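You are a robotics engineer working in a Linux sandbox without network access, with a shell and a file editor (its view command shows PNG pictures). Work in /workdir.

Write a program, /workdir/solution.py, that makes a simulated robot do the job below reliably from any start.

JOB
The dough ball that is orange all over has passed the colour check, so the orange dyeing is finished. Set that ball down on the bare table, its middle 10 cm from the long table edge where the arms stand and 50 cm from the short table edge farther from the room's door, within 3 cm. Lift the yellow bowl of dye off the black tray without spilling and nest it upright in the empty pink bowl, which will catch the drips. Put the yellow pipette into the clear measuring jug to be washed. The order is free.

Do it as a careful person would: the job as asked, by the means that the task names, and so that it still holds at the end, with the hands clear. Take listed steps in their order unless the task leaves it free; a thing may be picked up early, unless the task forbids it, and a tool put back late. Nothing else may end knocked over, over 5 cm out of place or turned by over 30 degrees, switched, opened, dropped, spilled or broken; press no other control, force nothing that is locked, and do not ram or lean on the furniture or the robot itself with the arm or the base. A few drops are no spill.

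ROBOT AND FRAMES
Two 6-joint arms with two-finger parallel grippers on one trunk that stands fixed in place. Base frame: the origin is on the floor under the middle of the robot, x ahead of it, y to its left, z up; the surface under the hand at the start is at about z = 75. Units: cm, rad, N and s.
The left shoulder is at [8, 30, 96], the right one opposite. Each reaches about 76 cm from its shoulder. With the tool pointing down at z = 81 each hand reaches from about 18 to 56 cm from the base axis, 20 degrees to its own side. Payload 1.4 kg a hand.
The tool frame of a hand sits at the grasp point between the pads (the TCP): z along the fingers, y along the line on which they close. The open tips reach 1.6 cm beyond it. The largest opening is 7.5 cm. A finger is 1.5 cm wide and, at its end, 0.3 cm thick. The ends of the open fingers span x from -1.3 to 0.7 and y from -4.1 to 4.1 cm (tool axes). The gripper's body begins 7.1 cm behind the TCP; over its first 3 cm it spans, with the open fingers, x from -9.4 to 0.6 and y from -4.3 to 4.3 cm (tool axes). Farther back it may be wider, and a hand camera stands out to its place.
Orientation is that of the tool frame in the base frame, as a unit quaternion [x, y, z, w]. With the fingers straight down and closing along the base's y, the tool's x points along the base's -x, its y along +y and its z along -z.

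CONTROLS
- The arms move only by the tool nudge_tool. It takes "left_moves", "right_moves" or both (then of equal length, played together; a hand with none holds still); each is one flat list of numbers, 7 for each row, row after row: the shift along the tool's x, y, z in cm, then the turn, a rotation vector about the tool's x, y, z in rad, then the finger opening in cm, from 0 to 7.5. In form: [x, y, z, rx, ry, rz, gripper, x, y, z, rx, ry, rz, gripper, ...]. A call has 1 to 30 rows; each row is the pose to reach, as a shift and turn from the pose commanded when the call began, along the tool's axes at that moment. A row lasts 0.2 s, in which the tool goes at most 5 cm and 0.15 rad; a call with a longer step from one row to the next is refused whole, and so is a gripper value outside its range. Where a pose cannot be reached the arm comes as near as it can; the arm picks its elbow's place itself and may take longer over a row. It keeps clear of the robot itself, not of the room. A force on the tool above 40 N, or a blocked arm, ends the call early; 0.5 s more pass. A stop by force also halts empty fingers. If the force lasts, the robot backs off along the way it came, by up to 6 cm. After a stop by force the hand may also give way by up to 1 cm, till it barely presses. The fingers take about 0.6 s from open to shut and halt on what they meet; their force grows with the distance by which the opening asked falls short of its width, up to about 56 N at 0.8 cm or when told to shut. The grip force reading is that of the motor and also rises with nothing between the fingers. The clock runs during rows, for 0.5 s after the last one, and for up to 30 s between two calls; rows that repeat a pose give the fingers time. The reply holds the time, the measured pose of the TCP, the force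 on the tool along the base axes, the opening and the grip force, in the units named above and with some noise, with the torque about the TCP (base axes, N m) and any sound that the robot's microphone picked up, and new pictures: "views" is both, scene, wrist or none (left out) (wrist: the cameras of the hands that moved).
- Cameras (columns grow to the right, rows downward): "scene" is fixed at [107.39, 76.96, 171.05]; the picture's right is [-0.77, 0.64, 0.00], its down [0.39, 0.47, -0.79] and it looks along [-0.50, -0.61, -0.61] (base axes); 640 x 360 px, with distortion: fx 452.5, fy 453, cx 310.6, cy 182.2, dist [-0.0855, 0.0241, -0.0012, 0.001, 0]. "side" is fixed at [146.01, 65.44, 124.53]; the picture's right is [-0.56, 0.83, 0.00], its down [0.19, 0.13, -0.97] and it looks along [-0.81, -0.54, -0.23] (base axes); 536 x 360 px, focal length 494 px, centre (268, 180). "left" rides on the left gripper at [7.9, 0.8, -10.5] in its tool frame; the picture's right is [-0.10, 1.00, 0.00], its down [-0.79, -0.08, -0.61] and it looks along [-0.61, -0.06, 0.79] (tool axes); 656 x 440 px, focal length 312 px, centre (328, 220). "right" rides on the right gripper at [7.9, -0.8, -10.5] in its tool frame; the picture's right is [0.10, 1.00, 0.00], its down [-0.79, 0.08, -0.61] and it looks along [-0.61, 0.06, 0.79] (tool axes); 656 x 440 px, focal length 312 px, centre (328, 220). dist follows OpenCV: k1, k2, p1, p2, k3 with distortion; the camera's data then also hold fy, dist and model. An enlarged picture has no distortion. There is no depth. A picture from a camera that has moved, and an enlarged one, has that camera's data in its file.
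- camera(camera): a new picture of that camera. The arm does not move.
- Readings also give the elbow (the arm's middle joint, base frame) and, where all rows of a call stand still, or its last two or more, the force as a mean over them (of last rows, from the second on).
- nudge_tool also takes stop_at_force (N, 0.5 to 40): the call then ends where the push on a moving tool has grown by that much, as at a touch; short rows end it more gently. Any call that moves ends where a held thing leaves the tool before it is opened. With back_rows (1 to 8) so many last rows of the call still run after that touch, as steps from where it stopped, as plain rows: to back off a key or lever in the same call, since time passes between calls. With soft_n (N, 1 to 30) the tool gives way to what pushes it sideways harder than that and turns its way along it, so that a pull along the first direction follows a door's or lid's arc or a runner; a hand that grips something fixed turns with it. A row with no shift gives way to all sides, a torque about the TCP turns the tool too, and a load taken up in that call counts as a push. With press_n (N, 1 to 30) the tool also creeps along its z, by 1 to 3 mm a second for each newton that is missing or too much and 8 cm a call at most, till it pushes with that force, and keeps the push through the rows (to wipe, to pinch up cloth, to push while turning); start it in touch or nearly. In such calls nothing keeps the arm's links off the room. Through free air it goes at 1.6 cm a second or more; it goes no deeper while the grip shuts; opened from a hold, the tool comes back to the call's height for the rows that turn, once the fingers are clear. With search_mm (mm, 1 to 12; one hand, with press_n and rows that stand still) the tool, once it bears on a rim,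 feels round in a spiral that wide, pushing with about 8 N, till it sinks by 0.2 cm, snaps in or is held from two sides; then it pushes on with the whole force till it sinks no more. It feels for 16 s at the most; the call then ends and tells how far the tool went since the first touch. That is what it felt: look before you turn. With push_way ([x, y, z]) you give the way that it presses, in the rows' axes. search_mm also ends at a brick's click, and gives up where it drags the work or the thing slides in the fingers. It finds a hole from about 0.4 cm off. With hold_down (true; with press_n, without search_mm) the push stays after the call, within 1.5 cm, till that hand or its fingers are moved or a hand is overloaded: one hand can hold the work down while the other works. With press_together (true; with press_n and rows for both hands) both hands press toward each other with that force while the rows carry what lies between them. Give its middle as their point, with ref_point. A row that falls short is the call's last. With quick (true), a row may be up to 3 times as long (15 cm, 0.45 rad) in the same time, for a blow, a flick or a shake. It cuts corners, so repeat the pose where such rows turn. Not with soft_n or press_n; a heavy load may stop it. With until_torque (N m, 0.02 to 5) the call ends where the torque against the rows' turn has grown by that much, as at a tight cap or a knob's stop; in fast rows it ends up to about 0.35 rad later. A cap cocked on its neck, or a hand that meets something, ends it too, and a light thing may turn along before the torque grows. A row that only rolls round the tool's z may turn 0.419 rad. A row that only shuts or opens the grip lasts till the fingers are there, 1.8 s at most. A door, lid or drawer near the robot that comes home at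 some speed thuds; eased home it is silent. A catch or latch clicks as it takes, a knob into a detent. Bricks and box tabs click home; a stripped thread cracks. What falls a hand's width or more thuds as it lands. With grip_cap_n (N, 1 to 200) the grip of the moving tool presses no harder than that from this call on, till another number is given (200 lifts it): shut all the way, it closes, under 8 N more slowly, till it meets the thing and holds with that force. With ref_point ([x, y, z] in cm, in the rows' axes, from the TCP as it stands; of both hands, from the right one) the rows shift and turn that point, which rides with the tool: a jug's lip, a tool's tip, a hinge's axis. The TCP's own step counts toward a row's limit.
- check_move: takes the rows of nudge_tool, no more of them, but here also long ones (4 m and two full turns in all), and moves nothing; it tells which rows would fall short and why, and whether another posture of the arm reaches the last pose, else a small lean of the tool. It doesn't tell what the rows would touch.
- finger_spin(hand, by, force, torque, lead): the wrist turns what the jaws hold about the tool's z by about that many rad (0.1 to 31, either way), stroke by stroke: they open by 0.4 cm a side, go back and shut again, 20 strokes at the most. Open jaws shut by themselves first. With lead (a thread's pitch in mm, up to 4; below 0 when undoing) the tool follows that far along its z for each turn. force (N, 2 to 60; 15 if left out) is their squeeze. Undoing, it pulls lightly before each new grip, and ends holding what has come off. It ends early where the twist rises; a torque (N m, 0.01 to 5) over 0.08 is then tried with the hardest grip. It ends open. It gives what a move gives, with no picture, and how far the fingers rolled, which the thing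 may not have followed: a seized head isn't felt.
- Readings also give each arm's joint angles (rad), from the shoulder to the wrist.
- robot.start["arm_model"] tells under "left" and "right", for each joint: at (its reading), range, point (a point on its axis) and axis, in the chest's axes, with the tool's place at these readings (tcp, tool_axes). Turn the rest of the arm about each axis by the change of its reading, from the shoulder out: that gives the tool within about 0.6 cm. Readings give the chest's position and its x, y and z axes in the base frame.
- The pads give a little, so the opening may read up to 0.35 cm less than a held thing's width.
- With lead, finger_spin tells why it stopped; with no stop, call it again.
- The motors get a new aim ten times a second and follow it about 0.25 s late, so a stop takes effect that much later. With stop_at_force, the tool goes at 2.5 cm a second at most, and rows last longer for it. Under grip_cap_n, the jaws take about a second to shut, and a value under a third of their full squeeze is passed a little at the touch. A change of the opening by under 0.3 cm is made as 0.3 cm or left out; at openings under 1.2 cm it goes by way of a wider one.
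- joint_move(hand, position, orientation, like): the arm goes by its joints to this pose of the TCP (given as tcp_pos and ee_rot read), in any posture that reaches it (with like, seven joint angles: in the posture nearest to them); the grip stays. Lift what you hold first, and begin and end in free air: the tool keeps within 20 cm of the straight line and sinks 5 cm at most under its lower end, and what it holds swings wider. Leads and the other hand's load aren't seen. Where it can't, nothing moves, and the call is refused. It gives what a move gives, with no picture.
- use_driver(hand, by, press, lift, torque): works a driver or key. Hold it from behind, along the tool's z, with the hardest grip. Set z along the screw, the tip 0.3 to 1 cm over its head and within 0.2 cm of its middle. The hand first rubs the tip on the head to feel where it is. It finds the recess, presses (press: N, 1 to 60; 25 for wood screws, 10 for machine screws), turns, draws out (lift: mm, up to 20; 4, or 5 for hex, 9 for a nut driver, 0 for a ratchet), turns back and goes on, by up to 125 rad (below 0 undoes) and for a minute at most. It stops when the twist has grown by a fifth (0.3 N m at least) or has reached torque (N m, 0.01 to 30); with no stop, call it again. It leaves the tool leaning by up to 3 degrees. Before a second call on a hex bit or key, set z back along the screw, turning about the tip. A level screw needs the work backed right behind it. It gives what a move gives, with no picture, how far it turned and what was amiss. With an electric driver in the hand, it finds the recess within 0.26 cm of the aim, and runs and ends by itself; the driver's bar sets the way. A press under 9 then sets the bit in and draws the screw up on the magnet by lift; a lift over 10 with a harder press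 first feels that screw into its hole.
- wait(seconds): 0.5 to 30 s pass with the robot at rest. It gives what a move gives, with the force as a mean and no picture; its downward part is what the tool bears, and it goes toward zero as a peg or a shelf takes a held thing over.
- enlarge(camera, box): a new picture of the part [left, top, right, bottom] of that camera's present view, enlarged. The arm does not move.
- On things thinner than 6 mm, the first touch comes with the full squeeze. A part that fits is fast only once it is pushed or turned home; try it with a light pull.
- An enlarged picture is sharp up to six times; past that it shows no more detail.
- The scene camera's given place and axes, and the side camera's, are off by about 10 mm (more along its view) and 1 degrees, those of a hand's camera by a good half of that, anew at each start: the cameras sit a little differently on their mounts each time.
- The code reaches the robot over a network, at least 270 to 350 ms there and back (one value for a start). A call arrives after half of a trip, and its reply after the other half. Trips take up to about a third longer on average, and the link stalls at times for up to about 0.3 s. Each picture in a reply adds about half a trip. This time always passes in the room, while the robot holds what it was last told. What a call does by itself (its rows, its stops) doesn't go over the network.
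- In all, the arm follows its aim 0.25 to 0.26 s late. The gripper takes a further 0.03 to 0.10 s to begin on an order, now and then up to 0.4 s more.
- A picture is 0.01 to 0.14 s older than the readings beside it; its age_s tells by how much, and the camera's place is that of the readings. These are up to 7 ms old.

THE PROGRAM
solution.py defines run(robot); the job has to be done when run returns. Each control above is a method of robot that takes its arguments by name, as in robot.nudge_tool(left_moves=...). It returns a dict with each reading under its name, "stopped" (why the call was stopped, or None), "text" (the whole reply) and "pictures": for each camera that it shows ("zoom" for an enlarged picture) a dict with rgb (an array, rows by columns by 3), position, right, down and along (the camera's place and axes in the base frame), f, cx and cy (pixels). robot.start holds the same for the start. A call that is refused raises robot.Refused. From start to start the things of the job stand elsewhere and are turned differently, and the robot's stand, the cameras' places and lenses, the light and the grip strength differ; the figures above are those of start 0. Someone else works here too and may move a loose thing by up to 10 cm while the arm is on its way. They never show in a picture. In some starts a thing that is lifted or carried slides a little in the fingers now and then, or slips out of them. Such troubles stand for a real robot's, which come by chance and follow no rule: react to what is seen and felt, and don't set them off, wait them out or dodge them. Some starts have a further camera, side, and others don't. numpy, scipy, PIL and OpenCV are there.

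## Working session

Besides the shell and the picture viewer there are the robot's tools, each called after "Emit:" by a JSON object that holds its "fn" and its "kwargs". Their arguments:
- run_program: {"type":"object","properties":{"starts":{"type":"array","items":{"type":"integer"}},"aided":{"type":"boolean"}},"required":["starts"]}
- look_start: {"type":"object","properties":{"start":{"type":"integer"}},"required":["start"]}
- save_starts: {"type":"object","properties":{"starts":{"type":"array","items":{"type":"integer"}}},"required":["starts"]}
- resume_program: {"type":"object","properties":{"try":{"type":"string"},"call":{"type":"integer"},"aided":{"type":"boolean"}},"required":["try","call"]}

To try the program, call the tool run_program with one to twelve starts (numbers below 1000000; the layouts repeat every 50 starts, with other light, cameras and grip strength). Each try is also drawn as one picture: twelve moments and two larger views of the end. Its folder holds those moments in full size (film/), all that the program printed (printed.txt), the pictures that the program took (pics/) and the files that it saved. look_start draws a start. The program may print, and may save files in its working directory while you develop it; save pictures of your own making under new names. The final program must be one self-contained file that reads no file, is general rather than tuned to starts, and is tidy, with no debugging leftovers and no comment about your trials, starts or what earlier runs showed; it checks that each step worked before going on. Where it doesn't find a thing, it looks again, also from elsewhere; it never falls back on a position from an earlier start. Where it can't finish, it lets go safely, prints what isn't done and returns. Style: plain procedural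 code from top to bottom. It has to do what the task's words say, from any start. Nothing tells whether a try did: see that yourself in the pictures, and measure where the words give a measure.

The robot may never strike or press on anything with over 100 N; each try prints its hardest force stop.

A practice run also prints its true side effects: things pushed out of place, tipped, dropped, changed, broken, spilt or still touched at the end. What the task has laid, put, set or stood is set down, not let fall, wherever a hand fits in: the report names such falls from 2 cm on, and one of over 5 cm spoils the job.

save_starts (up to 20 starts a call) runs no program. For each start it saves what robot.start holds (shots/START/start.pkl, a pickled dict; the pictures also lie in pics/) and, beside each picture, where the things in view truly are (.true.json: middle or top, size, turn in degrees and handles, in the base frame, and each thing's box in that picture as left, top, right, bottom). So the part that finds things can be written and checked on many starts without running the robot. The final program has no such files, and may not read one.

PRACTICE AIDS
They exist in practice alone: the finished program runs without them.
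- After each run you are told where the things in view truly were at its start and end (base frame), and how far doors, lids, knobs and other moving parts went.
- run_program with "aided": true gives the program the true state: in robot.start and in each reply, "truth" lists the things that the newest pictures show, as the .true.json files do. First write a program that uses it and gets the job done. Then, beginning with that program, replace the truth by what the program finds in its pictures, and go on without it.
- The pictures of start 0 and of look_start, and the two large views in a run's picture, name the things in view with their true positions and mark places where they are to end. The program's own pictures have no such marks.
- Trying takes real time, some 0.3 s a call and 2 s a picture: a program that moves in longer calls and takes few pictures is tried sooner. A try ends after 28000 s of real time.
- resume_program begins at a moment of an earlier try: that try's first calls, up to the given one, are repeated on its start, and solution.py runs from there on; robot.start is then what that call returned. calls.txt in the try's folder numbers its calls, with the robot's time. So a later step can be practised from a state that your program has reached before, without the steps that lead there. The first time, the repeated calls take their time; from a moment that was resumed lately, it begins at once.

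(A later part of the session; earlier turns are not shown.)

```bash
cd /workdir && ls -la src tools runs | head -80 && cat src/00_head.py src/10_kin.py
```

```text
runs:
total 72
drwxr-xr-x 18 agent agent 4096 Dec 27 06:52 .
drwxr-xr-x 11 agent agent 4096 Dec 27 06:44 ..
drwxr-xr-x  4 agent agent 4096 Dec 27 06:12 003_start0
drwxr-xr-x  4 agent agent 4096 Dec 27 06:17 004_start0
drwxr-xr-x  4 agent agent 4096 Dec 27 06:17 004_start3
drwxr-xr-x  4 agent agent 4096 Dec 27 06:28 005_start0
drwxr-xr-x  4 agent agent 4096 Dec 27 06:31 006_start0
drwxr-xr-x  4 agent agent 4096 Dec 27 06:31 006_start9
drwxr-xr-x  4 agent agent 4096 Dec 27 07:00 007_start0
drwxr-xr-x  4 agent agent 4096 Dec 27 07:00 007_start6
drwxr-xr-x  4 agent agent 4096 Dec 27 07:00 008_start11
drwxr-xr-x  4 agent agent 4096 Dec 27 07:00 008_start18
drwxr-xr-x  4 agent agent 4096 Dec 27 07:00 008_start2
drwxr-xr-x  4 agent agent 4096 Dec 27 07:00 008_start25
drwxr-xr-x  4 agent agent 4096 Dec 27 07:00 008_start27
drwxr-xr-x  4 agent agent 4096 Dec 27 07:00 008_start30
drwxr-xr-x  4 agent agent 4096 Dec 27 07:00 008_start5
drwxr-xr-x  4 agent agent 4096 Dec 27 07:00 008_start9

src:
total 64
drwxr-xr-x  2 agent agent  4096 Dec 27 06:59 .
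drwxr-xr-x 11 agent agent  4096 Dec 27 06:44 ..
-rw-r--r--  1 agent agent  2647 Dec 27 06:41 00_head.py
-rw-r--r--  1 agent agent  5687 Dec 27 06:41 10_kin.py
-rw-r--r--  1 agent agent  5628 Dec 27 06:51 20_move.py
-rw-r--r--  1 agent agent  2444 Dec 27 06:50 30_truth.py
-rw-r--r--  1 agent agent  7288 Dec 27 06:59 30a.py
-rw-r--r--  1 agent agent 10381 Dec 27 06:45 40_plan.py
-rw-r--r--  1 agent agent  6525 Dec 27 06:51 50_job.py
-rw-r--r--  1 agent agent  3156 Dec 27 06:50 90_dev.py

tools:
total 52
drwxr-xr-x  2 agent agent 4096 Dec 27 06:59 .
drwxr-xr-x 11 agent agent 4096 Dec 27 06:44 ..
-rw-r--r--  1 agent agent 4927 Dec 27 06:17 ba.py
-rwxr-xr-x  1 agent agent  407 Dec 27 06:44 build.sh
-rw-r--r--  1 agent agent  140 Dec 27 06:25 build_aided.sh
-rw-r--r--  1 agent agent 2651 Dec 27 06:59 dev.py
-rw-r--r--  1 agent agent 1173 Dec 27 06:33 fric.py
-rw-r--r--  1 agent agent  176 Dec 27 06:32 kin.py
-rw-r--r--  1 agent agent 2046 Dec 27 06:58 lib.py
-rw-r--r--  1 agent agent  917 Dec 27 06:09 mont.py
-rw-r--r--  1 agent agent 1973 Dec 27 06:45 plans.py
-rw-r--r--  1 agent agent  625 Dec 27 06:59 t_cal.py
"""Tidy up after the orange dyeing.

The pipette goes into the measuring jug, the all-orange ball onto its place on the
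bare table, and the yellow bowl of dye into the pink bowl.

Both hand cameras first survey the table and are calibrated on it. Each step then looks
for its thing, plans a grasp that keeps clear of everything seen, looks again on the
way down, and is repeated until a last look shows that it is done. Where one arm cannot
reach both a thing and its place, it lays the thing down within reach of the other.

Lengths are in cm and angles in degrees. A pose is a pair: the TCP and the tool's axes.
"""
from types import SimpleNamespace

import cv2
import numpy as np
from scipy.optimize import least_squares
from scipy.spatial import cKDTree
from scipy.spatial.transform import Rotation

UP = np.array([0.0, 0.0, 1.0])
FLAT = np.array([1.0, 1.0, 0.0])
TABLE_Z = 75.0

FROM_LONG_EDGE, FROM_SHORT_EDGE = 10.0, 50.0

BALL_RADIUS = 2.55
BOWL_FOOT, BOWL_RIM, BOWL_HEIGHT = 4.2, 5.85, 5.5
NESTED_RISE = 1.55
JUG_FOOT, JUG_RIM, JUG_HEIGHT = 5.2, 6.0, 14.5
PIPETTE_LENGTH = 14.8
TRAY_HEIGHT, TRAY_BORDER = 4.2, 4.0


# ---------------------------------------------------------------- geometry

def unit(v):
    return v / np.linalg.norm(v, axis=-1, keepdims=True)


def dot(a, b):
    return np.sum(a * b, axis=-1)


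def apart(a, b):
    """The horizontal distance between points."""
    return np.linalg.norm((a - b) * FLAT, axis=-1)


def at_height(point, height):
    """The point moved to this height above the table."""
    return point * FLAT + np.multiply.outer(TABLE_Z + height, UP)


def level(angle):
    """The horizontal unit vector at this bearing."""
    a = np.radians(angle)
    return np.stack([np.cos(a), np.sin(a), np.zeros_like(a)], axis=-1)


def bearing(v):
    return np.degrees(np.arctan2(v[..., 1], v[..., 0]))


def wrapped(angle):
    return (angle + 180.0) % 360.0 - 180.0


def turn(axis, angle):
    """Rotation matrices about one axis by these angles."""
    angle = np.radians(np.asarray(angle, float))
    vectors = angle.reshape(-1, 1) * np.asarray(axis, float)
    return Rotation.from_rotvec(vectors).as_matrix().reshape(angle.shape + (3, 3))


def tool_frame(heading, tilt, roll=0.0):
    """Fingers down, tilted toward the heading, and rolled about themselves."""
    return turn(UP, heading) @ turn([0, -1, 0], tilt) @ np.diag([-1.0, 1.0, -1.0]) @ turn(UP, roll)


def angle_between(frame_a, frame_b):
    return np.degrees(Rotation.from_matrix(frame_a.T @ frame_b).magnitude())


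def combinations(*choices):
    return [grid.ravel().astype(float) for grid in np.meshgrid(*choices, indexing="ij")]


# ---------------------------------------------------------------- the arms

SIDE = {"left": 1.0, "right": -1.0}
UPPER_ARM, FOREARM, WRIST_LINK = 26.4, 25.22, 7.38
HAND_LENGTH, HAND_OFFSET = 16.66, 4.33
SHOULDER_AHEAD, SHOULDER_Z = 2.0, 96.0
SHORTEST_STRETCH, LONGEST_STRETCH = 17.0, 51.3
FINGER_POINTS = 48


def arm_base(hand):
    return np.array([6.0, 30.0 * SIDE[hand], 0.0])


def heading_to(hand, point):
    return bearing(point - arm_base(hand))


def joints_of(hand, tcp, frame):
    """The six joint angles for these tool poses, and how far the arm has to stretch."""
    fingers = frame[..., 2]
    wrist = tcp - HAND_LENGTH * fingers - HAND_OFFSET * frame[..., 0] - arm_base(hand)
    swing = np.arctan2(wrist[..., 1], wrist[..., 0])
    ahead, aside = level(np.degrees(swing)), level(np.degrees(swing) + 90)
    link = np.arctan2(dot(fingers, ahead), -fingers[..., 2])
    out = dot(wrist, ahead) - SHOULDER_AHEAD - WRIST_LINK * np.sin(link)
    high = wrist[..., 2] - SHOULDER_Z + WRIST_LINK * np.cos(link)
    stretch, rise = np.hypot(out, high), np.arctan2(high, out)
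    s = np.clip(stretch, 5.0, UPPER_ARM + FOREARM - 0.01)
    upper = rise + np.arccos((s * s + UPPER_ARM ** 2 - FOREARM ** 2) / (2 * s * UPPER_ARM))
    fore = rise - np.arccos((s * s + FOREARM ** 2 - UPPER_ARM ** 2) / (2 * s * FOREARM))
    back = -np.cos(link)[..., None] * ahead - np.sin(link)[..., None] * UP
    yaw = np.arcsin(np.clip(dot(fingers, aside), -1, 1))
    roll = np.arctan2(dot(np.cross(back, frame[..., 0]), fingers), dot(back, frame[..., 0]))
    return np.degrees(np.stack([swing, upper, fore - upper, link - fore, yaw, roll], axis=-1)), stretch


def pose_of(hand, joints):
    """The tool pose at these joint angles."""
    upper, fore, link = np.radians(np.cumsum(joints[1:4]))
    frame = tool_frame(joints[0], np.degrees(link)) @ turn([-1, 0, 0], joints[4]) @ turn(UP, joints[5])
    out = SHOULDER_AHEAD + UPPER_ARM * np.cos(upper) + FOREARM * np.cos(fore) + WRIST_LINK * np.sin(link)
    high = SHOULDER_Z + UPPER_ARM * np.sin(upper) + FOREARM * np.sin(fore) - WRIST_LINK * np.cos(link)
    wrist = arm_base(hand) + out * level(joints[0]) + high * UP
    return wrist + HAND_LENGTH * frame[:, 2] + HAND_OFFSET * frame[:, 0], frame


def as_read(arm, tcp, frame):
    """What the arm's motors read when the tool truly has this pose."""
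    return tcp - arm.offset, frame @ arm.skew.T


def reach_margin(arm, tcp, frame):
    """How far these poses are from the arm's limits, in about cm; below zero is out of reach."""
    joints, stretch = joints_of(arm.hand, *as_read(arm, tcp, frame))
    swing, _, _, pitch, yaw, roll = np.moveaxis(joints, -1, 0)
    angles = np.min([75 - abs(swing), 86 - abs(pitch - 76), 80 - abs(yaw), 116 - abs(roll)], axis=0)
    return np.min([LONGEST_STRETCH - stretch, stretch - SHORTEST_STRETCH, angles / 3], axis=0)


def hand_outline(hand, opening):
    """Points on the fingers, then on the gripper's body and the camera, in tool axes."""
    points = []
    for z, thick, back in [(1.6, 0.3, -1.0), (0.6, 0.4, -1.3), (-0.4, 0.55, -1.6), (-1.4, 0.8, -2.1),
                           (-2.4, 1.15, -2.7), (-3.4, 1.5, -3.5), (-4.4, 1.85, -4.6), (-5.4, 2.15, -6.2)]:
        for side in (-1, 1):
            points += [(0.7, side * opening / 2, z), (0.7, side * (opening / 2 + thick), z),
                       (back, side * (opening / 2 + 0.6 * thick), z)]
    half = max(4.6, opening / 2 + 2.5)
    for z in (-6.5, -10.0):
        points += [(x, y, z) for x in np.linspace(-9.4, 0.6, 6) for y in (-half, half)]
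        points += [(x, y, z) for x in (-9.4, 0.6) for y in np.linspace(-half, half, 7)[1:-1]]
    for z in (-13.0, -17.0):
        points += [(-HAND_OFFSET + 3.2 * np.cos(a), 3.2 * np.sin(a), z) for a in np.arange(6) * np.pi / 3]
    y = 0.9 * SIDE[hand]
    points += [(x, y, -11.7) for x in (1.0, 3.0, 5.0, 7.0)]
    points += [(9.1 + dx, y + dy, -12.1 + dz) for dy in (-1.2, 1.2)
               for dx, dz in [(1.7, 0.2), (-1.7, -0.2), (-0.2, 1.7), (0.2, -1.7)]]
    return np.array(points)


def placed(points, tcp, frame):
    """Points given in tool axes, in the base frame for each of many poses."""
    return tcp[:, None] + np.einsum("nij,mj->nmi", frame, points)


def hand_points(hand, tcp, frame, opening):
    """The hand's outline and the wrist motor in the base frame, for many poses."""
    joints = joints_of(hand, tcp, frame)[0]
    wrist = tcp - HAND_LENGTH * frame[..., 2] - HAND_OFFSET * frame[..., 0]
    motor = np.array([(x, y, z) for x in (-6.5, -10.0) for y, z in [(0, 3.4), (2.9, 1.7), (-2.9, 1.7)]])
    return np.hstack([placed(hand_outline(hand, opening), tcp, frame),
                      placed(motor, wrist, tool_frame(joints[:, 0], joints[:, 1:4].sum(axis=1)))])


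def gap_to(things, points):
    """The least distance from each set of points to the things, up to 4 cm."""
    return np.minimum(things.query(points, distance_upper_bound=4.0)[0].min(axis=-1), 4.0)


def room(arm, tcp, frame, opening, things):
    """The least distance from the hand to the things, and from all but its fingers to the table."""
    points = hand_points(arm.hand, tcp, frame, opening)
    return np.minimum(gap_to(things, points), points[:, FINGER_POINTS:, 2].min(axis=1) - TABLE_Z - 0.5)


def ease_of(arm, poses, opening, things):
    """For many candidates, each a series of poses: the worst of reach margin and room."""
    ease = 1.5 * np.min([reach_margin(arm, tcp, frame) for tcp, frame in poses], axis=0)
    for tcp, frame in poses:
        alive = ease > 0
        if alive.any():
            ease[alive] = np.minimum(ease[alive], room(arm, tcp[alive], frame[alive], opening, things))
    return ease
```

```bash
cd /workdir && cat src/20_move.py src/30_truth.py
```

```text
# ---------------------------------------------------------------- moving

FRICTION = np.array([0.22, 0.72, 0.5, 0.43, 0.35, 0.32])
WIDE = 7.5


def read_pose(reply, hand):
    return np.array(reply[hand + "_tcp_pos"]), Rotation.from_quat(reply[hand + "_ee_rot"]).as_matrix()


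def new_arm(robot, hand):
    """An arm's state: its last reply and command, what it holds, and its calibration."""
    return SimpleNamespace(robot=robot, hand=hand, reply=robot.start, command=read_pose(robot.start, hand),
                           opening=WIDE, load=None, sag=np.zeros(6),
                           skew=np.eye(3), offset=np.zeros(3), mount=np.zeros(3))


def tool_pose(arm):
    tcp, frame = read_pose(arm.reply, arm.hand)
    return tcp + arm.offset, frame @ arm.skew


def finger_gap(arm):
    return arm.reply[arm.hand + "_finger_gap"]


def send(arm, commands, **options):
    """Play these commanded poses as rows; tell whether they ran to the end."""
    for first in range(0, len(commands), 30):
        origin, axes = arm.command
        rows = [[*(axes.T @ (tcp - origin)), *Rotation.from_matrix(axes.T @ frame).as_rotvec(), arm.opening]
                for tcp, frame in commands[first:first + 30]]
        arm.reply = arm.robot.nudge_tool(**{arm.hand + "_moves": np.ravel(rows).tolist()}, **options)
        arm.command = commands[first + len(rows) - 1]
        if arm.reply["stopped"] or "out of reach" in arm.reply["text"]:
            arm.command = read_pose(arm.reply, arm.hand)
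            return False
    return True


def set_fingers(arm, opening, rows=4, **options):
    arm.opening = opening
    send(arm, [arm.command] * rows, **options)


def relax(arm):
    """Stop pressing: command the pose that the tool has."""
    send(arm, [read_pose(arm.reply, arm.hand)] * 2)


def path(arm, start, end, speed):
    """Poses a row apart on a straight line that starts and ends softly, turning as the wrist can."""
    first, last = (joints_of(arm.hand, *pose)[0] for pose in (start, end))
    swept = abs(last[0] - first[0]) + abs(np.sum(last[1:4] - first[1:4])) + np.abs(last[4:] - first[4:]).sum()
    count = int(1.5 * max(np.linalg.norm(end[0] - start[0]) / (0.2 * speed), swept / min(6.0, 0.7 * speed))) + 2
    time = np.arange(1, count + 1) / count
    return [(start[0] + s * (end[0] - start[0]), pose_of(arm.hand, first + s * (last - first))[1])
            for s in time * time * (3 - 2 * time)]


def follow(arm, poses, touching=False):
    """Go through these poses, leading each joint by what friction and load hold it back."""
    at = joints_of(arm.hand, *read_pose(arm.reply, arm.hand))[0]
    lead = joints_of(arm.hand, *arm.command)[0] - at
    moved, commands = np.zeros(6, bool), []
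    for pose in poses:
        goal = joints_of(arm.hand, *as_read(arm, *pose))[0]
        moving = np.abs(goal - at) > 0.1
        lead = np.where(moving, np.sign(goal - at) * FRICTION + arm.sag, lead)
        at, moved = np.where(moving, goal, at), moved | moving
        commands.append(pose_of(arm.hand, at + lead))
    arrived = send(arm, commands + commands[-1:] * 2)
    if arrived and not touching:
        short = at - joints_of(arm.hand, *read_pose(arm.reply, arm.hand))[0]
        arm.sag = np.clip(arm.sag + 0.7 * moved * short, -2.0, 2.0)
    return arrived


def move(arm, tcp, frame, speed=6.0, touching=False):
    """Go straight to a pose; tell how far short of it the tool ends."""
    follow(arm, path(arm, tool_pose(arm), within_reach(arm, tcp, frame), speed), touching)
    return np.linalg.norm(tool_pose(arm)[0] - tcp)


def settle(arm, tcp, frame, speed=5.0):
    for _ in range(3):
        if move(arm, tcp, frame, speed) < 0.25:
            break


def within_reach(arm, tcp, frame):
    """The pose, drawn toward the arm's base as far as it takes to reach it."""
    nearer = tcp - np.arange(0, 30, 0.25)[:, None] * level(heading_to(arm.hand, tcp))
    return nearer[np.argmax(reach_margin(arm, nearer, frame[None].repeat(len(nearer), axis=0)) > 0)], frame


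def rise(arm, height, speed=6.0):
    tcp, frame = tool_pose(arm)
    move(arm, tcp + height * UP, frame, speed)


def clearance(arm, poses, things):
    """The room that the hand, and what it holds, has at each of these poses."""
    tcp, frame = (np.array(part) for part in zip(*poses))
    free = room(arm, tcp, frame, max(arm.opening, finger_gap(arm)), things)
    if arm.load is not None:
        points = placed(arm.load, tcp, frame)
        free = np.min([free, gap_to(things, points), points[..., 2].min(axis=1) - TABLE_Z], axis=0)
    return free


def travel(arm, tcp, frame, things, speed=14.0):
    """Go to a pose: straight if the way is clear, else over the lowest height that is."""
    start, end = tool_pose(arm), within_reach(arm, tcp, frame)
    wanted = min(2.0, clearance(arm, [start, end], things).min()) - 0.1
    for z in np.arange(min(start[0][2], tcp[2]), TABLE_Z + 35, 1.5):
        stops = [within_reach(arm, p + max(z - p[2], 0) * UP, f) for p, f in (start, end)]
        if clearance(arm, path(arm, *stops, 8.0), things).min() > wanted:
            break
    stops = [start] + [stop for stop, pose in zip(stops, (start, end)) if z > pose[0][2]] + [end]
    return follow(arm, [pose for a, b in zip(stops, stops[1:]) for pose in path(arm, a, b, speed)])


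def lookout(hand, heading, distance, height, tilt):
    return arm_base(hand) + distance * level(heading) + (TABLE_Z + height) * UP, tool_frame(heading, tilt)


def park(arm, things):
    rest = lookout(arm.hand, 20 * SIDE[arm.hand], 26, 24, 10)
    if np.linalg.norm(tool_pose(arm)[0] - rest[0]) > 2:
        travel(arm, *rest, things)


# ---------------------------------------------------------------- truth stubs
NAMES = {'all-orange dough ball': 'ball', 'yellow pipette': 'pipette', 'measuring jug': 'jug'}
def true_things(truth):
    out = {}
    for t in truth:
        n = NAMES.get(t['name']); c = np.array(t['centre'], float)
        if t['name'] == 'plastic bowl': n = 'yellow' if t['size'][0] > 11.75 else 'pink'
        if n is None or n == 'pink' and c[1] > 55: continue
        if n == 'jug': c = at_height(c - 1.5 * level(float(t['yaw'])), 0.0)
        if n in ('yellow', 'pink'): c = c - 2.72 * UP
        out[n] = SimpleNamespace(middle=c, heading=float(t['yaw']) if n == 'pipette' else 0.0, tilt=0.0)
    return out
def true_clutter(o):
    V = np.array([(72,-12),(58,3),(55.5,10),(54.7,17),(55,23),(56.3,29.5),(70,45)], float) + o[:2]; out = []
    for a, b in zip(V, V[1:]):
        n = unit(np.array([b[1]-a[1], a[0]-b[0]]))
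        for t in np.arange(0, 1, 0.6/np.linalg.norm(b-a)):
            for d, z in ((0,76),(0,77.2),(0,78.3),(.7,79),(1.5,79.2),(2.3,78.8),(3,77.7),(3.7,76.5)): out.append([*(a+t*(b-a)+d*n), z])
    balls = [outline_of('ball', SimpleNamespace(middle=np.array(c)+o)) for c in ((70.5,22,77.4),(72.5,13.2,77.4),(73,2.1,77.6),(77.2,14.9,77.5))]
    return np.vstack([out, *balls, np.array([(50.1,7.9,75.7),(51.3,9.8,75.7),(59.4,-4.1,75.7),(50.8,18.2,75.5)]) + o])
def true_world(w, truth):
    o = (np.array([t for t in truth if t['name'] == 'craft table'][0]['centre']) - [102, 20, 0]) * FLAT
    w.corner, w.inward, w.along = np.array([40, -72, 75.]) + o, np.array([1., 0, 0]), np.array([0, 1., 0])
    w.target = w.corner + 10 * w.inward + 50 * w.along; w.clutter = true_clutter(o); w.things.update(true_things(truth))
SURVEY = {"right": [(-35, 28, 25, 10), (0, 27, 27, 8), (35, 32, 27, 10), (25, 44, 25, 15), (-5, 42, 25, 15)],
          "left": [(10, 27, 25, 8), (-30, 32, 27, 10), (-22, 44, 25, 15), (5, 42, 25, 15)]}
def survey(w):
    true_world(w, w.arms[0].robot.start['truth'])
    for arm in w.arms: rise(arm, 9, 10)
    for arm in w.arms:
        for spec in SURVEY[arm.hand]:
            move(arm, *lookout(arm.hand, *spec), 14); see(w, arm, 'ball')
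        park(arm, obstacles(w))
    return True
def see(w, arm, name, held=False):
    r = arm.robot.camera(camera=arm.hand); seen = true_things(r['truth'])
    if 'pipette' in seen and name != 'pipette': del seen['pipette']
    w.things.update(seen)
    return name in seen
```

```bash
cd /workdir && cat src/40_plan.py src/50_job.py
```

```text
# ---------------------------------------------------------------- planning

LEAST_EASE, ENOUGH_EASE = 0.6, 2.0
HOVER = 7.0
PIPETTE_OPENING, BOWL_OPENING = 3.0, 3.0
PINCH_DEPTH = 1.6


def ring(middle, radius, height):
    return middle + radius * level(np.arange(0, 360, 35 / radius)) + height * UP


def outline_of(name, thing):
    """Points on a thing's surface."""
    if name == "ball":
        return np.vstack([ring(thing.middle, BALL_RADIUS * np.cos(a), 0.93 * BALL_RADIUS * np.sin(a))
                          for a in np.linspace(-1.4, 1.4, 11)])
    if name == "pipette":
        return thing.middle + np.linspace(-0.5, 0.5, 25)[:, None] * PIPETTE_LENGTH * level(thing.heading)
    foot, rim, height = (JUG_FOOT, JUG_RIM, JUG_HEIGHT) if name == "jug" else (BOWL_FOOT, BOWL_RIM, BOWL_HEIGHT)
    wall = [ring(thing.middle, foot + s * (rim - foot), s * height) for s in np.linspace(0, 1, int(height) + 2)]
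    spout = [ring(thing.middle, rim + 1.2, height - 0.3)] if name == "jug" else []
    return np.vstack(wall + spout)


def obstacles(w, *left_out):
    """All that stands on the table, but for the named things."""
    return cKDTree(np.vstack([w.clutter] + [outline_of(name, thing) for name, thing in w.things.items()
                                            if name not in left_out]))


def inside_edge(w, points):
    return dot(points - w.corner, w.inward)


def table_spots(w, step):
    """A grid over the part of the table that lies before the robot."""
    inward, along = combinations(np.arange(4.0, 24.0, step), np.arange(-36.0, 36.0, step))
    return w.corner + inward[:, None] * w.inward + (along - dot(w.corner, w.along))[:, None] * w.along


def options(**columns):
    return SimpleNamespace(**columns)


def ball_grasps(arm, middle):
    swerve, tilt = combinations(np.arange(-60, 61, 10), np.arange(10, 51, 5))
    frame = tool_frame(heading_to(arm.hand, middle) + swerve, tilt)
    return options(tcp=middle - frame @ [-0.3, 0.0, 0.3], frame=frame, opening=WIDE,
                   cost=0.012 * tilt + 0.003 * abs(swerve))


def bowl_grasps(arm, middle):
    """Pinches of the near rim, the fingers along the wall."""
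    swerve, extra, lean, roll = combinations(np.arange(-90, 91, 15), [0, 4, 8, 12], np.arange(-40, 41, 10), [-90, 90])
    heading = heading_to(arm.hand, middle) + swerve
    slope = np.degrees(np.arctan2(BOWL_RIM - BOWL_FOOT, BOWL_HEIGHT))
    frame = tool_frame(heading, slope + extra, roll) @ turn([0, 1, 0], lean)
    tips = middle + BOWL_HEIGHT * UP - (BOWL_RIM - 0.1) * level(heading) + PINCH_DEPTH * tool_frame(heading, slope)[..., 2]
    return options(tcp=tips - frame @ [0.0, 0.0, 1.6], frame=frame, opening=BOWL_OPENING,
                   cost=0.05 * extra + 0.012 * abs(lean) + 0.001 * abs(swerve))


def stem_poses(hand, point, heading, tilt, lean):
    """Fingertips on the table astride the stem, tilted along it toward the heading and leaning across it."""
    frame = turn(UP, heading) @ turn([1, 0, 0], lean) @ tool_frame(180, -tilt)
    tips = placed(hand_outline(hand, 0.8)[:6], np.zeros((len(frame), 3)), frame)
    return at_height(point - frame @ [-0.4, 0.0, 1.2], -tips[..., 2].min(axis=1)), frame


def carrying_grasps(arm, pipette):
    """Grasps of the pipette's stem near its balance point."""
    flip, tilt, lean = combinations([0, 180], np.arange(-50, 31, 5), [-10, -5, 0, 5, 10])
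    tcp, frame = stem_poses(arm.hand, pipette.middle, pipette.heading + flip, tilt, lean)
    return options(tcp=tcp, frame=frame, opening=PIPETTE_OPENING, cost=0.01 * abs(tilt) + 0.05 * abs(lean))


def hanging_grasps(arm, middle, heading, tilt, lean):
    """Grasps near the pipette's thin end, from which the bulb hangs down once the hand is tilted."""
    tcp, frame = stem_poses(arm.hand, middle - 3.6 * level(heading), heading, tilt, lean)
    return options(tcp=tcp, frame=frame, opening=PIPETTE_OPENING, cost=0.04 * (35 - tilt) + 0.05 * abs(lean))


def grasp_ease(arm, grasps, things):
    poses = [(grasps.tcp, grasps.frame), (grasps.tcp + HOVER * UP, grasps.frame)]
    return np.minimum(ease_of(arm, poses, grasps.opening, things), ENOUGH_EASE)


def plan_transfer(w, arm, name, grasps, places, things):
    """The best pair of a grasp and a place for this arm, or None if no pair will do."""
    thing, spin = w.things[name], turn(UP, places.turn)
    take, plan = grasp_ease(arm, grasps, things), None
    for i in np.argsort(grasps.cost - take):
        if take[i] < LEAST_EASE or plan and take[i] - grasps.cost[i] - places.cost.min() < plan.score + 0.1:
            continue
        puts = options(tcp=places.middle + spin @ (grasps.tcp[i] - thing.middle), frame=spin @ grasps.frame[i],
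                       opening=grasps.opening)
        ease = np.minimum(grasp_ease(arm, puts, things), take[i])
        score = ease - grasps.cost[i] - places.cost
        j = np.argmax(np.where(ease < LEAST_EASE, -np.inf, score))
        if ease[j] >= LEAST_EASE and (plan is None or score[j] > plan.score):
            plan = SimpleNamespace(arm=arm, thing=thing, tcp=grasps.tcp[i], frame=grasps.frame[i], score=score[j],
                                   opening=grasps.opening, place=places.middle[j], turn=places.turn[j])
    return plan


def best_of(plans):
    return max(filter(None, plans), key=lambda plan: plan.score, default=None)


def round_places(middles, cost=0.0):
    """Places for a round thing, which may be set down turned any way."""
    middles = np.atleast_2d(middles)
    index, angle = combinations(np.arange(len(middles)), np.arange(-90, 91, 15))
    index = index.astype(int)
    return options(middle=middles[index], turn=angle, cost=np.resize(cost, len(middles))[index] + 0.002 * abs(angle))


def plan_ball(w):
    """Straight to the ball's place if an arm reaches both, else to a free spot nearer to that place."""
    ball, things = w.things["ball"], obstacles(w, "ball")
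    goal = at_height(w.target, 0.93 * BALL_RADIUS)
    spots = at_height(table_spots(w, 3.0), 0.93 * BALL_RADIUS)
    spots = spots[(gap_to(things, at_height(spots, 1.0)[:, None]) > 3.9) & (inside_edge(w, spots) > 6)]
    spots = spots[apart(spots, goal) < apart(ball.middle, goal) - 8]
    cost = 0.04 * np.max([apart(spots, arm_base(hand)) for hand in SIDE], axis=0)
    for places in (round_places(goal), round_places(spots[np.argsort(cost)[:12]], np.sort(cost)[:12])):
        plan = len(places.turn) and best_of(plan_transfer(w, arm, "ball", ball_grasps(arm, ball.middle), places, things)
                                            for arm in w.arms)
        if plan:
            return plan
    return None


def plan_bowl(w):
    places = round_places(w.things["pink"].middle + NESTED_RISE * UP)
    things = obstacles(w, "yellow", "pink")
    return best_of(plan_transfer(w, arm, "yellow", bowl_grasps(arm, w.things["yellow"].middle), places, things)
                   for arm in w.arms)


def plan_insertion(w, arm, end, axis):
    """How to stand a held pipette in the jug, given its lower end and its axis in tool axes."""
    jug, things = w.things["jug"].middle, obstacles(w, "pipette")
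    swerve, tilt, ahead, short = combinations(np.arange(-20, 21, 10), np.arange(25, 76, 5), np.arange(-4, 3.1), [0, 0.7, 1.4, 2.5])
    heading = heading_to(arm.hand, jug) + swerve
    frame = tool_frame(heading, tilt)
    low = at_height(jug + ahead[:, None] * level(heading), 0.6 + short)
    tcp = low - frame @ end
    ease = ease_of(arm, [(tcp, frame)], 2.4, things)
    wall = np.minimum(JUG_RIM - apart(low - PIPETTE_LENGTH * frame @ axis, jug), JUG_FOOT - abs(ahead)) - 0.6
    ease = np.minimum(ease, wall)
    score = np.minimum(ease, 1.8) - 0.3 * short - 0.002 * abs(swerve) + 0.5 * (frame @ axis)[:, 2]
    for i in np.argsort(-score)[:60]:
        frames = tool_frame(heading[i], tilt[i] + np.arange(0, 46, 5))
        above = at_height(jug + min(ahead[i], 0) / 2 * level(heading[i]), JUG_HEIGHT + 2.5) - frames @ end
        for k in np.flatnonzero((reach_margin(arm, above, frames) > 0.5) & (ease[i] > LEAST_EASE)):
            way = [np.array(part) for part in zip(*path(arm, (above[k], frames[k]), (tcp[i], frame[i]), 12.0))]
            if room(arm, *way, 2.4, things).min() > ease[i] - 0.3 and reach_margin(arm, *way).min() > 0:
                return SimpleNamespace(above=(above[k], frames[k]), inside=(tcp[i], frame[i]), score=score[i])
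    return None


def plan_washing(w, arm):
    """A grasp of the pipette with which this arm can stand it in the jug."""
    pipette = w.things["pipette"]
    tilt, lean = combinations([25, 30, 35], [-10, -5, 0, 5, 10])
    grasps = hanging_grasps(arm, pipette.middle, np.full(len(tilt), pipette.heading), tilt, lean)
    ease = grasp_ease(arm, grasps, obstacles(w, "pipette"))
    i = np.argmax(np.where(ease < 1.0, -np.inf, ease - grasps.cost))
    axis = level(pipette.heading)
    end = (pipette.middle + PIPETTE_LENGTH / 2 * axis - grasps.tcp[i]) @ grasps.frame[i]
    if ease[i] < 1.0 or plan_insertion(w, arm, end, axis @ grasps.frame[i]) is None:
        return None
    return SimpleNamespace(arm=arm, thing=pipette, tcp=grasps.tcp[i], frame=grasps.frame[i],
                           opening=grasps.opening, end=end, axis=axis @ grasps.frame[i])


def plan_relaying(w, washer):
    """How to lay the pipette where the washing arm can take it the right way."""
    pipette, things = w.things["pipette"], obstacles(w, "pipette")
    spots = table_spots(w, 2.0)
    index, heading = combinations(np.arange(len(spots)), np.arange(0, 360, 10))
    middle = at_height(spots[index.astype(int)], pipette.middle[2] - TABLE_Z)
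    body = middle[:, None] + np.linspace(-0.5, 0.5, 9)[:, None] * PIPETTE_LENGTH * level(heading)[:, None]
    free = np.minimum(gap_to(things, body) - 1.0, inside_edge(w, body).min(axis=1))
    middle, heading, free = middle[free > 1.2], heading[free > 1.2], free[free > 1.2]
    ease = grasp_ease(washer, hanging_grasps(washer, middle, heading, np.full(len(heading), 25.0), 0 * heading), things)
    cost = 0.02 * apart(middle, pipette.middle) - 0.5 * np.minimum(free, 3.0) - ease
    good = [i for i in np.argsort(cost) if ease[i] > 1.5][:150]
    if not good:
        return None
    places = options(middle=middle[good], turn=wrapped(heading[good] - pipette.heading), cost=cost[good])
    return best_of(plan_transfer(w, arm, "pipette", carrying_grasps(arm, pipette), places, things) for arm in w.arms)


# ---------------------------------------------------------------- the job

BALL_GRIP, PIPETTE_GRIP, BOWL_TOUCH, FULL_GRIP = 4.5, 10.0, 6.0, 200.0


def look_at(w, name, point=None):
    """Bring the nearer hand's camera over a place and look for a thing there."""
    point = w.things[name].middle if point is None else point
    arm = min(w.arms, key=lambda arm: apart(point, arm_base(arm.hand)))
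    make_way(w, arm)
    distance = apart(point, arm_base(arm.hand))
    pose = lookout(arm.hand, heading_to(arm.hand, point), max(distance - 14, 24), 21, 12)
    travel(arm, *within_reach(arm, *pose), obstacles(w))
    return see(w, arm, name)


def make_way(w, arm):
    for other in w.arms:
        if other is not arm:
            park(other, obstacles(w))


def close_in(w, name, plan, heights):
    """Come down on a thing, looking again from each height; the grasp as last seen, or None if it has gone."""
    arm, tcp, frame = plan.arm, plan.tcp, plan.frame
    make_way(w, arm)
    for height in heights:
        arm.opening = WIDE if height > HOVER else plan.opening
        travel(arm, tcp + height * unit(UP - frame[:, 2] * (name == "ball")), frame, obstacles(w), 14.0 if height > HOVER else 6.0)
        if not see(w, arm, name):
            return None
        thing = w.things[name]
        turned = wrapped(thing.heading - plan.thing.heading)
        if apart(thing.middle, plan.thing.middle) > 2.0 or abs(turned) > 12:
            rise(arm, max(HOVER - height, 0))
            return None
        tcp, frame = thing.middle + turn(UP, turned) @ (plan.tcp - plan.thing.middle), turn(UP, turned) @ plan.frame
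    return tcp, frame


def take_hold(w, name, arm):
    """Note how a thing that has just been gripped sits in the hand."""
    tcp, frame = tool_pose(arm)
    arm.load = (outline_of(name, w.things[name]) - tcp) @ frame
    return (w.things[name].middle - tcp) @ frame


def let_go(arm, opening):
    set_fingers(arm, opening, 5)
    arm.load = None


def take_pipette(w, plan):
    arm = plan.arm
    grasp = close_in(w, "pipette", plan, (9.0, 3.5))
    if grasp is None:
        return None
    tcp, frame = grasp
    settle(arm, tcp + 1.2 * UP, frame)
    move(arm, tcp - 0.6 * UP, frame, 2.0, touching=True)
    relax(arm)
    set_fingers(arm, 0.0, 7, grip_cap_n=PIPETTE_GRIP)
    take_hold(w, "pipette", arm)
    grasp = tool_pose(arm)
    rise(arm, 4.0)
    see(w, arm, "ball")
    if finger_gap(arm) < 0.25:
        let_go(arm, plan.opening)
        return None
    return grasp


def relay_pipette(w, plan):
    arm, grasp = plan.arm, take_pipette(w, plan)
    if grasp is None:
        return
    spin = turn(UP, plan.turn + plan.thing.heading - w.things["pipette"].heading)
    tcp, frame = plan.place + spin @ (grasp[0] - w.things["pipette"].middle), spin @ grasp[1]
    travel(arm, tcp + 4 * UP, frame, obstacles(w, "pipette"), 10.0)
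    settle(arm, tcp + 1.2 * UP, frame)
    move(arm, tcp - 0.3 * UP, frame, 2.0, touching=True)
    relax(arm)
    let_go(arm, plan.opening)
    w.things["pipette"] = SimpleNamespace(middle=plan.place, heading=plan.thing.heading + plan.turn)
    rise(arm, HOVER)


def wash_pipette(w, plan):
    arm = plan.arm
    if take_pipette(w, plan) is None:
        return
    look_at(w, "jug")
    way = plan_insertion(w, arm, plan.end, plan.axis)
    travel(arm, *way.above, obstacles(w, "pipette"), 10.0)
    settle(arm, *way.above)
    see(w, arm, "jug")
    move(arm, *way.inside, 5.0)
    let_go(arm, 2.4)
    move(arm, *way.above, 6.0)
    arm.opening = WIDE
    del w.things["pipette"]
    look_at(w, "jug")
    return True


def do_pipette(w):
    for _ in range(5):
        washer = min(w.arms, key=lambda arm: apart(w.things["jug"].middle, arm_base(arm.hand)))
        plan = plan_washing(w, washer)
        if plan:
            if wash_pipette(w, plan):
                return True
        else:
            plan = plan_relaying(w, washer)
            if plan is None:
                return False
            relay_pipette(w, plan)
        look_at(w, "pipette")
    return False


def move_ball(w, plan):
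    arm = plan.arm
    grasp = close_in(w, "ball", plan, (9.0, 4.5))
    if grasp is None:
        return
    settle(arm, *grasp, 4.0)
    set_fingers(arm, 0.0, 8, grip_cap_n=BALL_GRIP)
    held = take_hold(w, "ball", arm)
    frame = turn(UP, plan.turn) @ grasp[1]
    tcp = plan.place - frame @ held
    rise(arm, 3.0, 4.0)
    see(w, arm, "ball")
    travel(arm, tcp + 3 * UP, frame, obstacles(w, "ball"), 9.0)
    see(w, arm, "ball")
    if finger_gap(arm) > 3.5:
        settle(arm, tcp + 1.2 * UP, frame)
        move(arm, tcp - 0.3 * UP, frame, 2.0, touching=True)
    let_go(arm, WIDE)
    rise(arm, HOVER)
    see(w, arm, "ball")


def do_ball(w):
    for _ in range(6):
        if apart(w.things["ball"].middle, w.target) < 1.2:
            return True
        plan = plan_ball(w)
        if plan is None:
            return False
        move_ball(w, plan)
        look_at(w, "ball")
    return False


def move_bowl(w, plan):
    arm = plan.arm
    grasp = close_in(w, "yellow", plan, (9.0, 4.0))
    if grasp is None:
        return
    settle(arm, *grasp, 3.0)
    set_fingers(arm, 0.0, 8, grip_cap_n=BOWL_TOUCH)
    set_fingers(arm, 0.0, 4, grip_cap_n=FULL_GRIP)
    rise(arm, 1.5, 2.0)
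    see(w, arm, "yellow")
    held = take_hold(w, "yellow", arm)
    frame = turn(UP, plan.turn) @ grasp[1]
    travel(arm, w.things["pink"].middle + (BOWL_HEIGHT + 2) * UP - frame @ held, frame, obstacles(w, "yellow"), 6.0)
    for height in (BOWL_HEIGHT + 2, 4.0):
        see(w, arm, "yellow")
        held = take_hold(w, "yellow", arm)
        settle(arm, w.things["pink"].middle + height * UP - frame @ held, frame, 3.0)
    see(w, arm, "yellow")
    held = take_hold(w, "yellow", arm)
    move(arm, w.things["pink"].middle + NESTED_RISE * UP - frame @ held, frame, 2.0, touching=True)
    see(w, arm, "yellow")
    let_go(arm, 2.0)
    tcp, frame = tool_pose(arm)
    move(arm, tcp - 3 * frame[:, 2], frame, 3.0)
    rise(arm, 5.0)


def do_bowl(w):
    for _ in range(4):
        look_at(w, "pink")
        if apart(w.things["yellow"].middle, w.things["pink"].middle) < 1.0:
            return True
        plan = plan_bowl(w)
        if plan is None:
            return False
        move_bowl(w, plan)
    return False


def run(robot):
    w = SimpleNamespace(arms=[new_arm(robot, hand) for hand in SIDE], things={})
    survey(w)
    print(do_pipette(w), do_ball(w), do_bowl(w))
    for arm in w.arms:
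        park(arm, obstacles(w))
```

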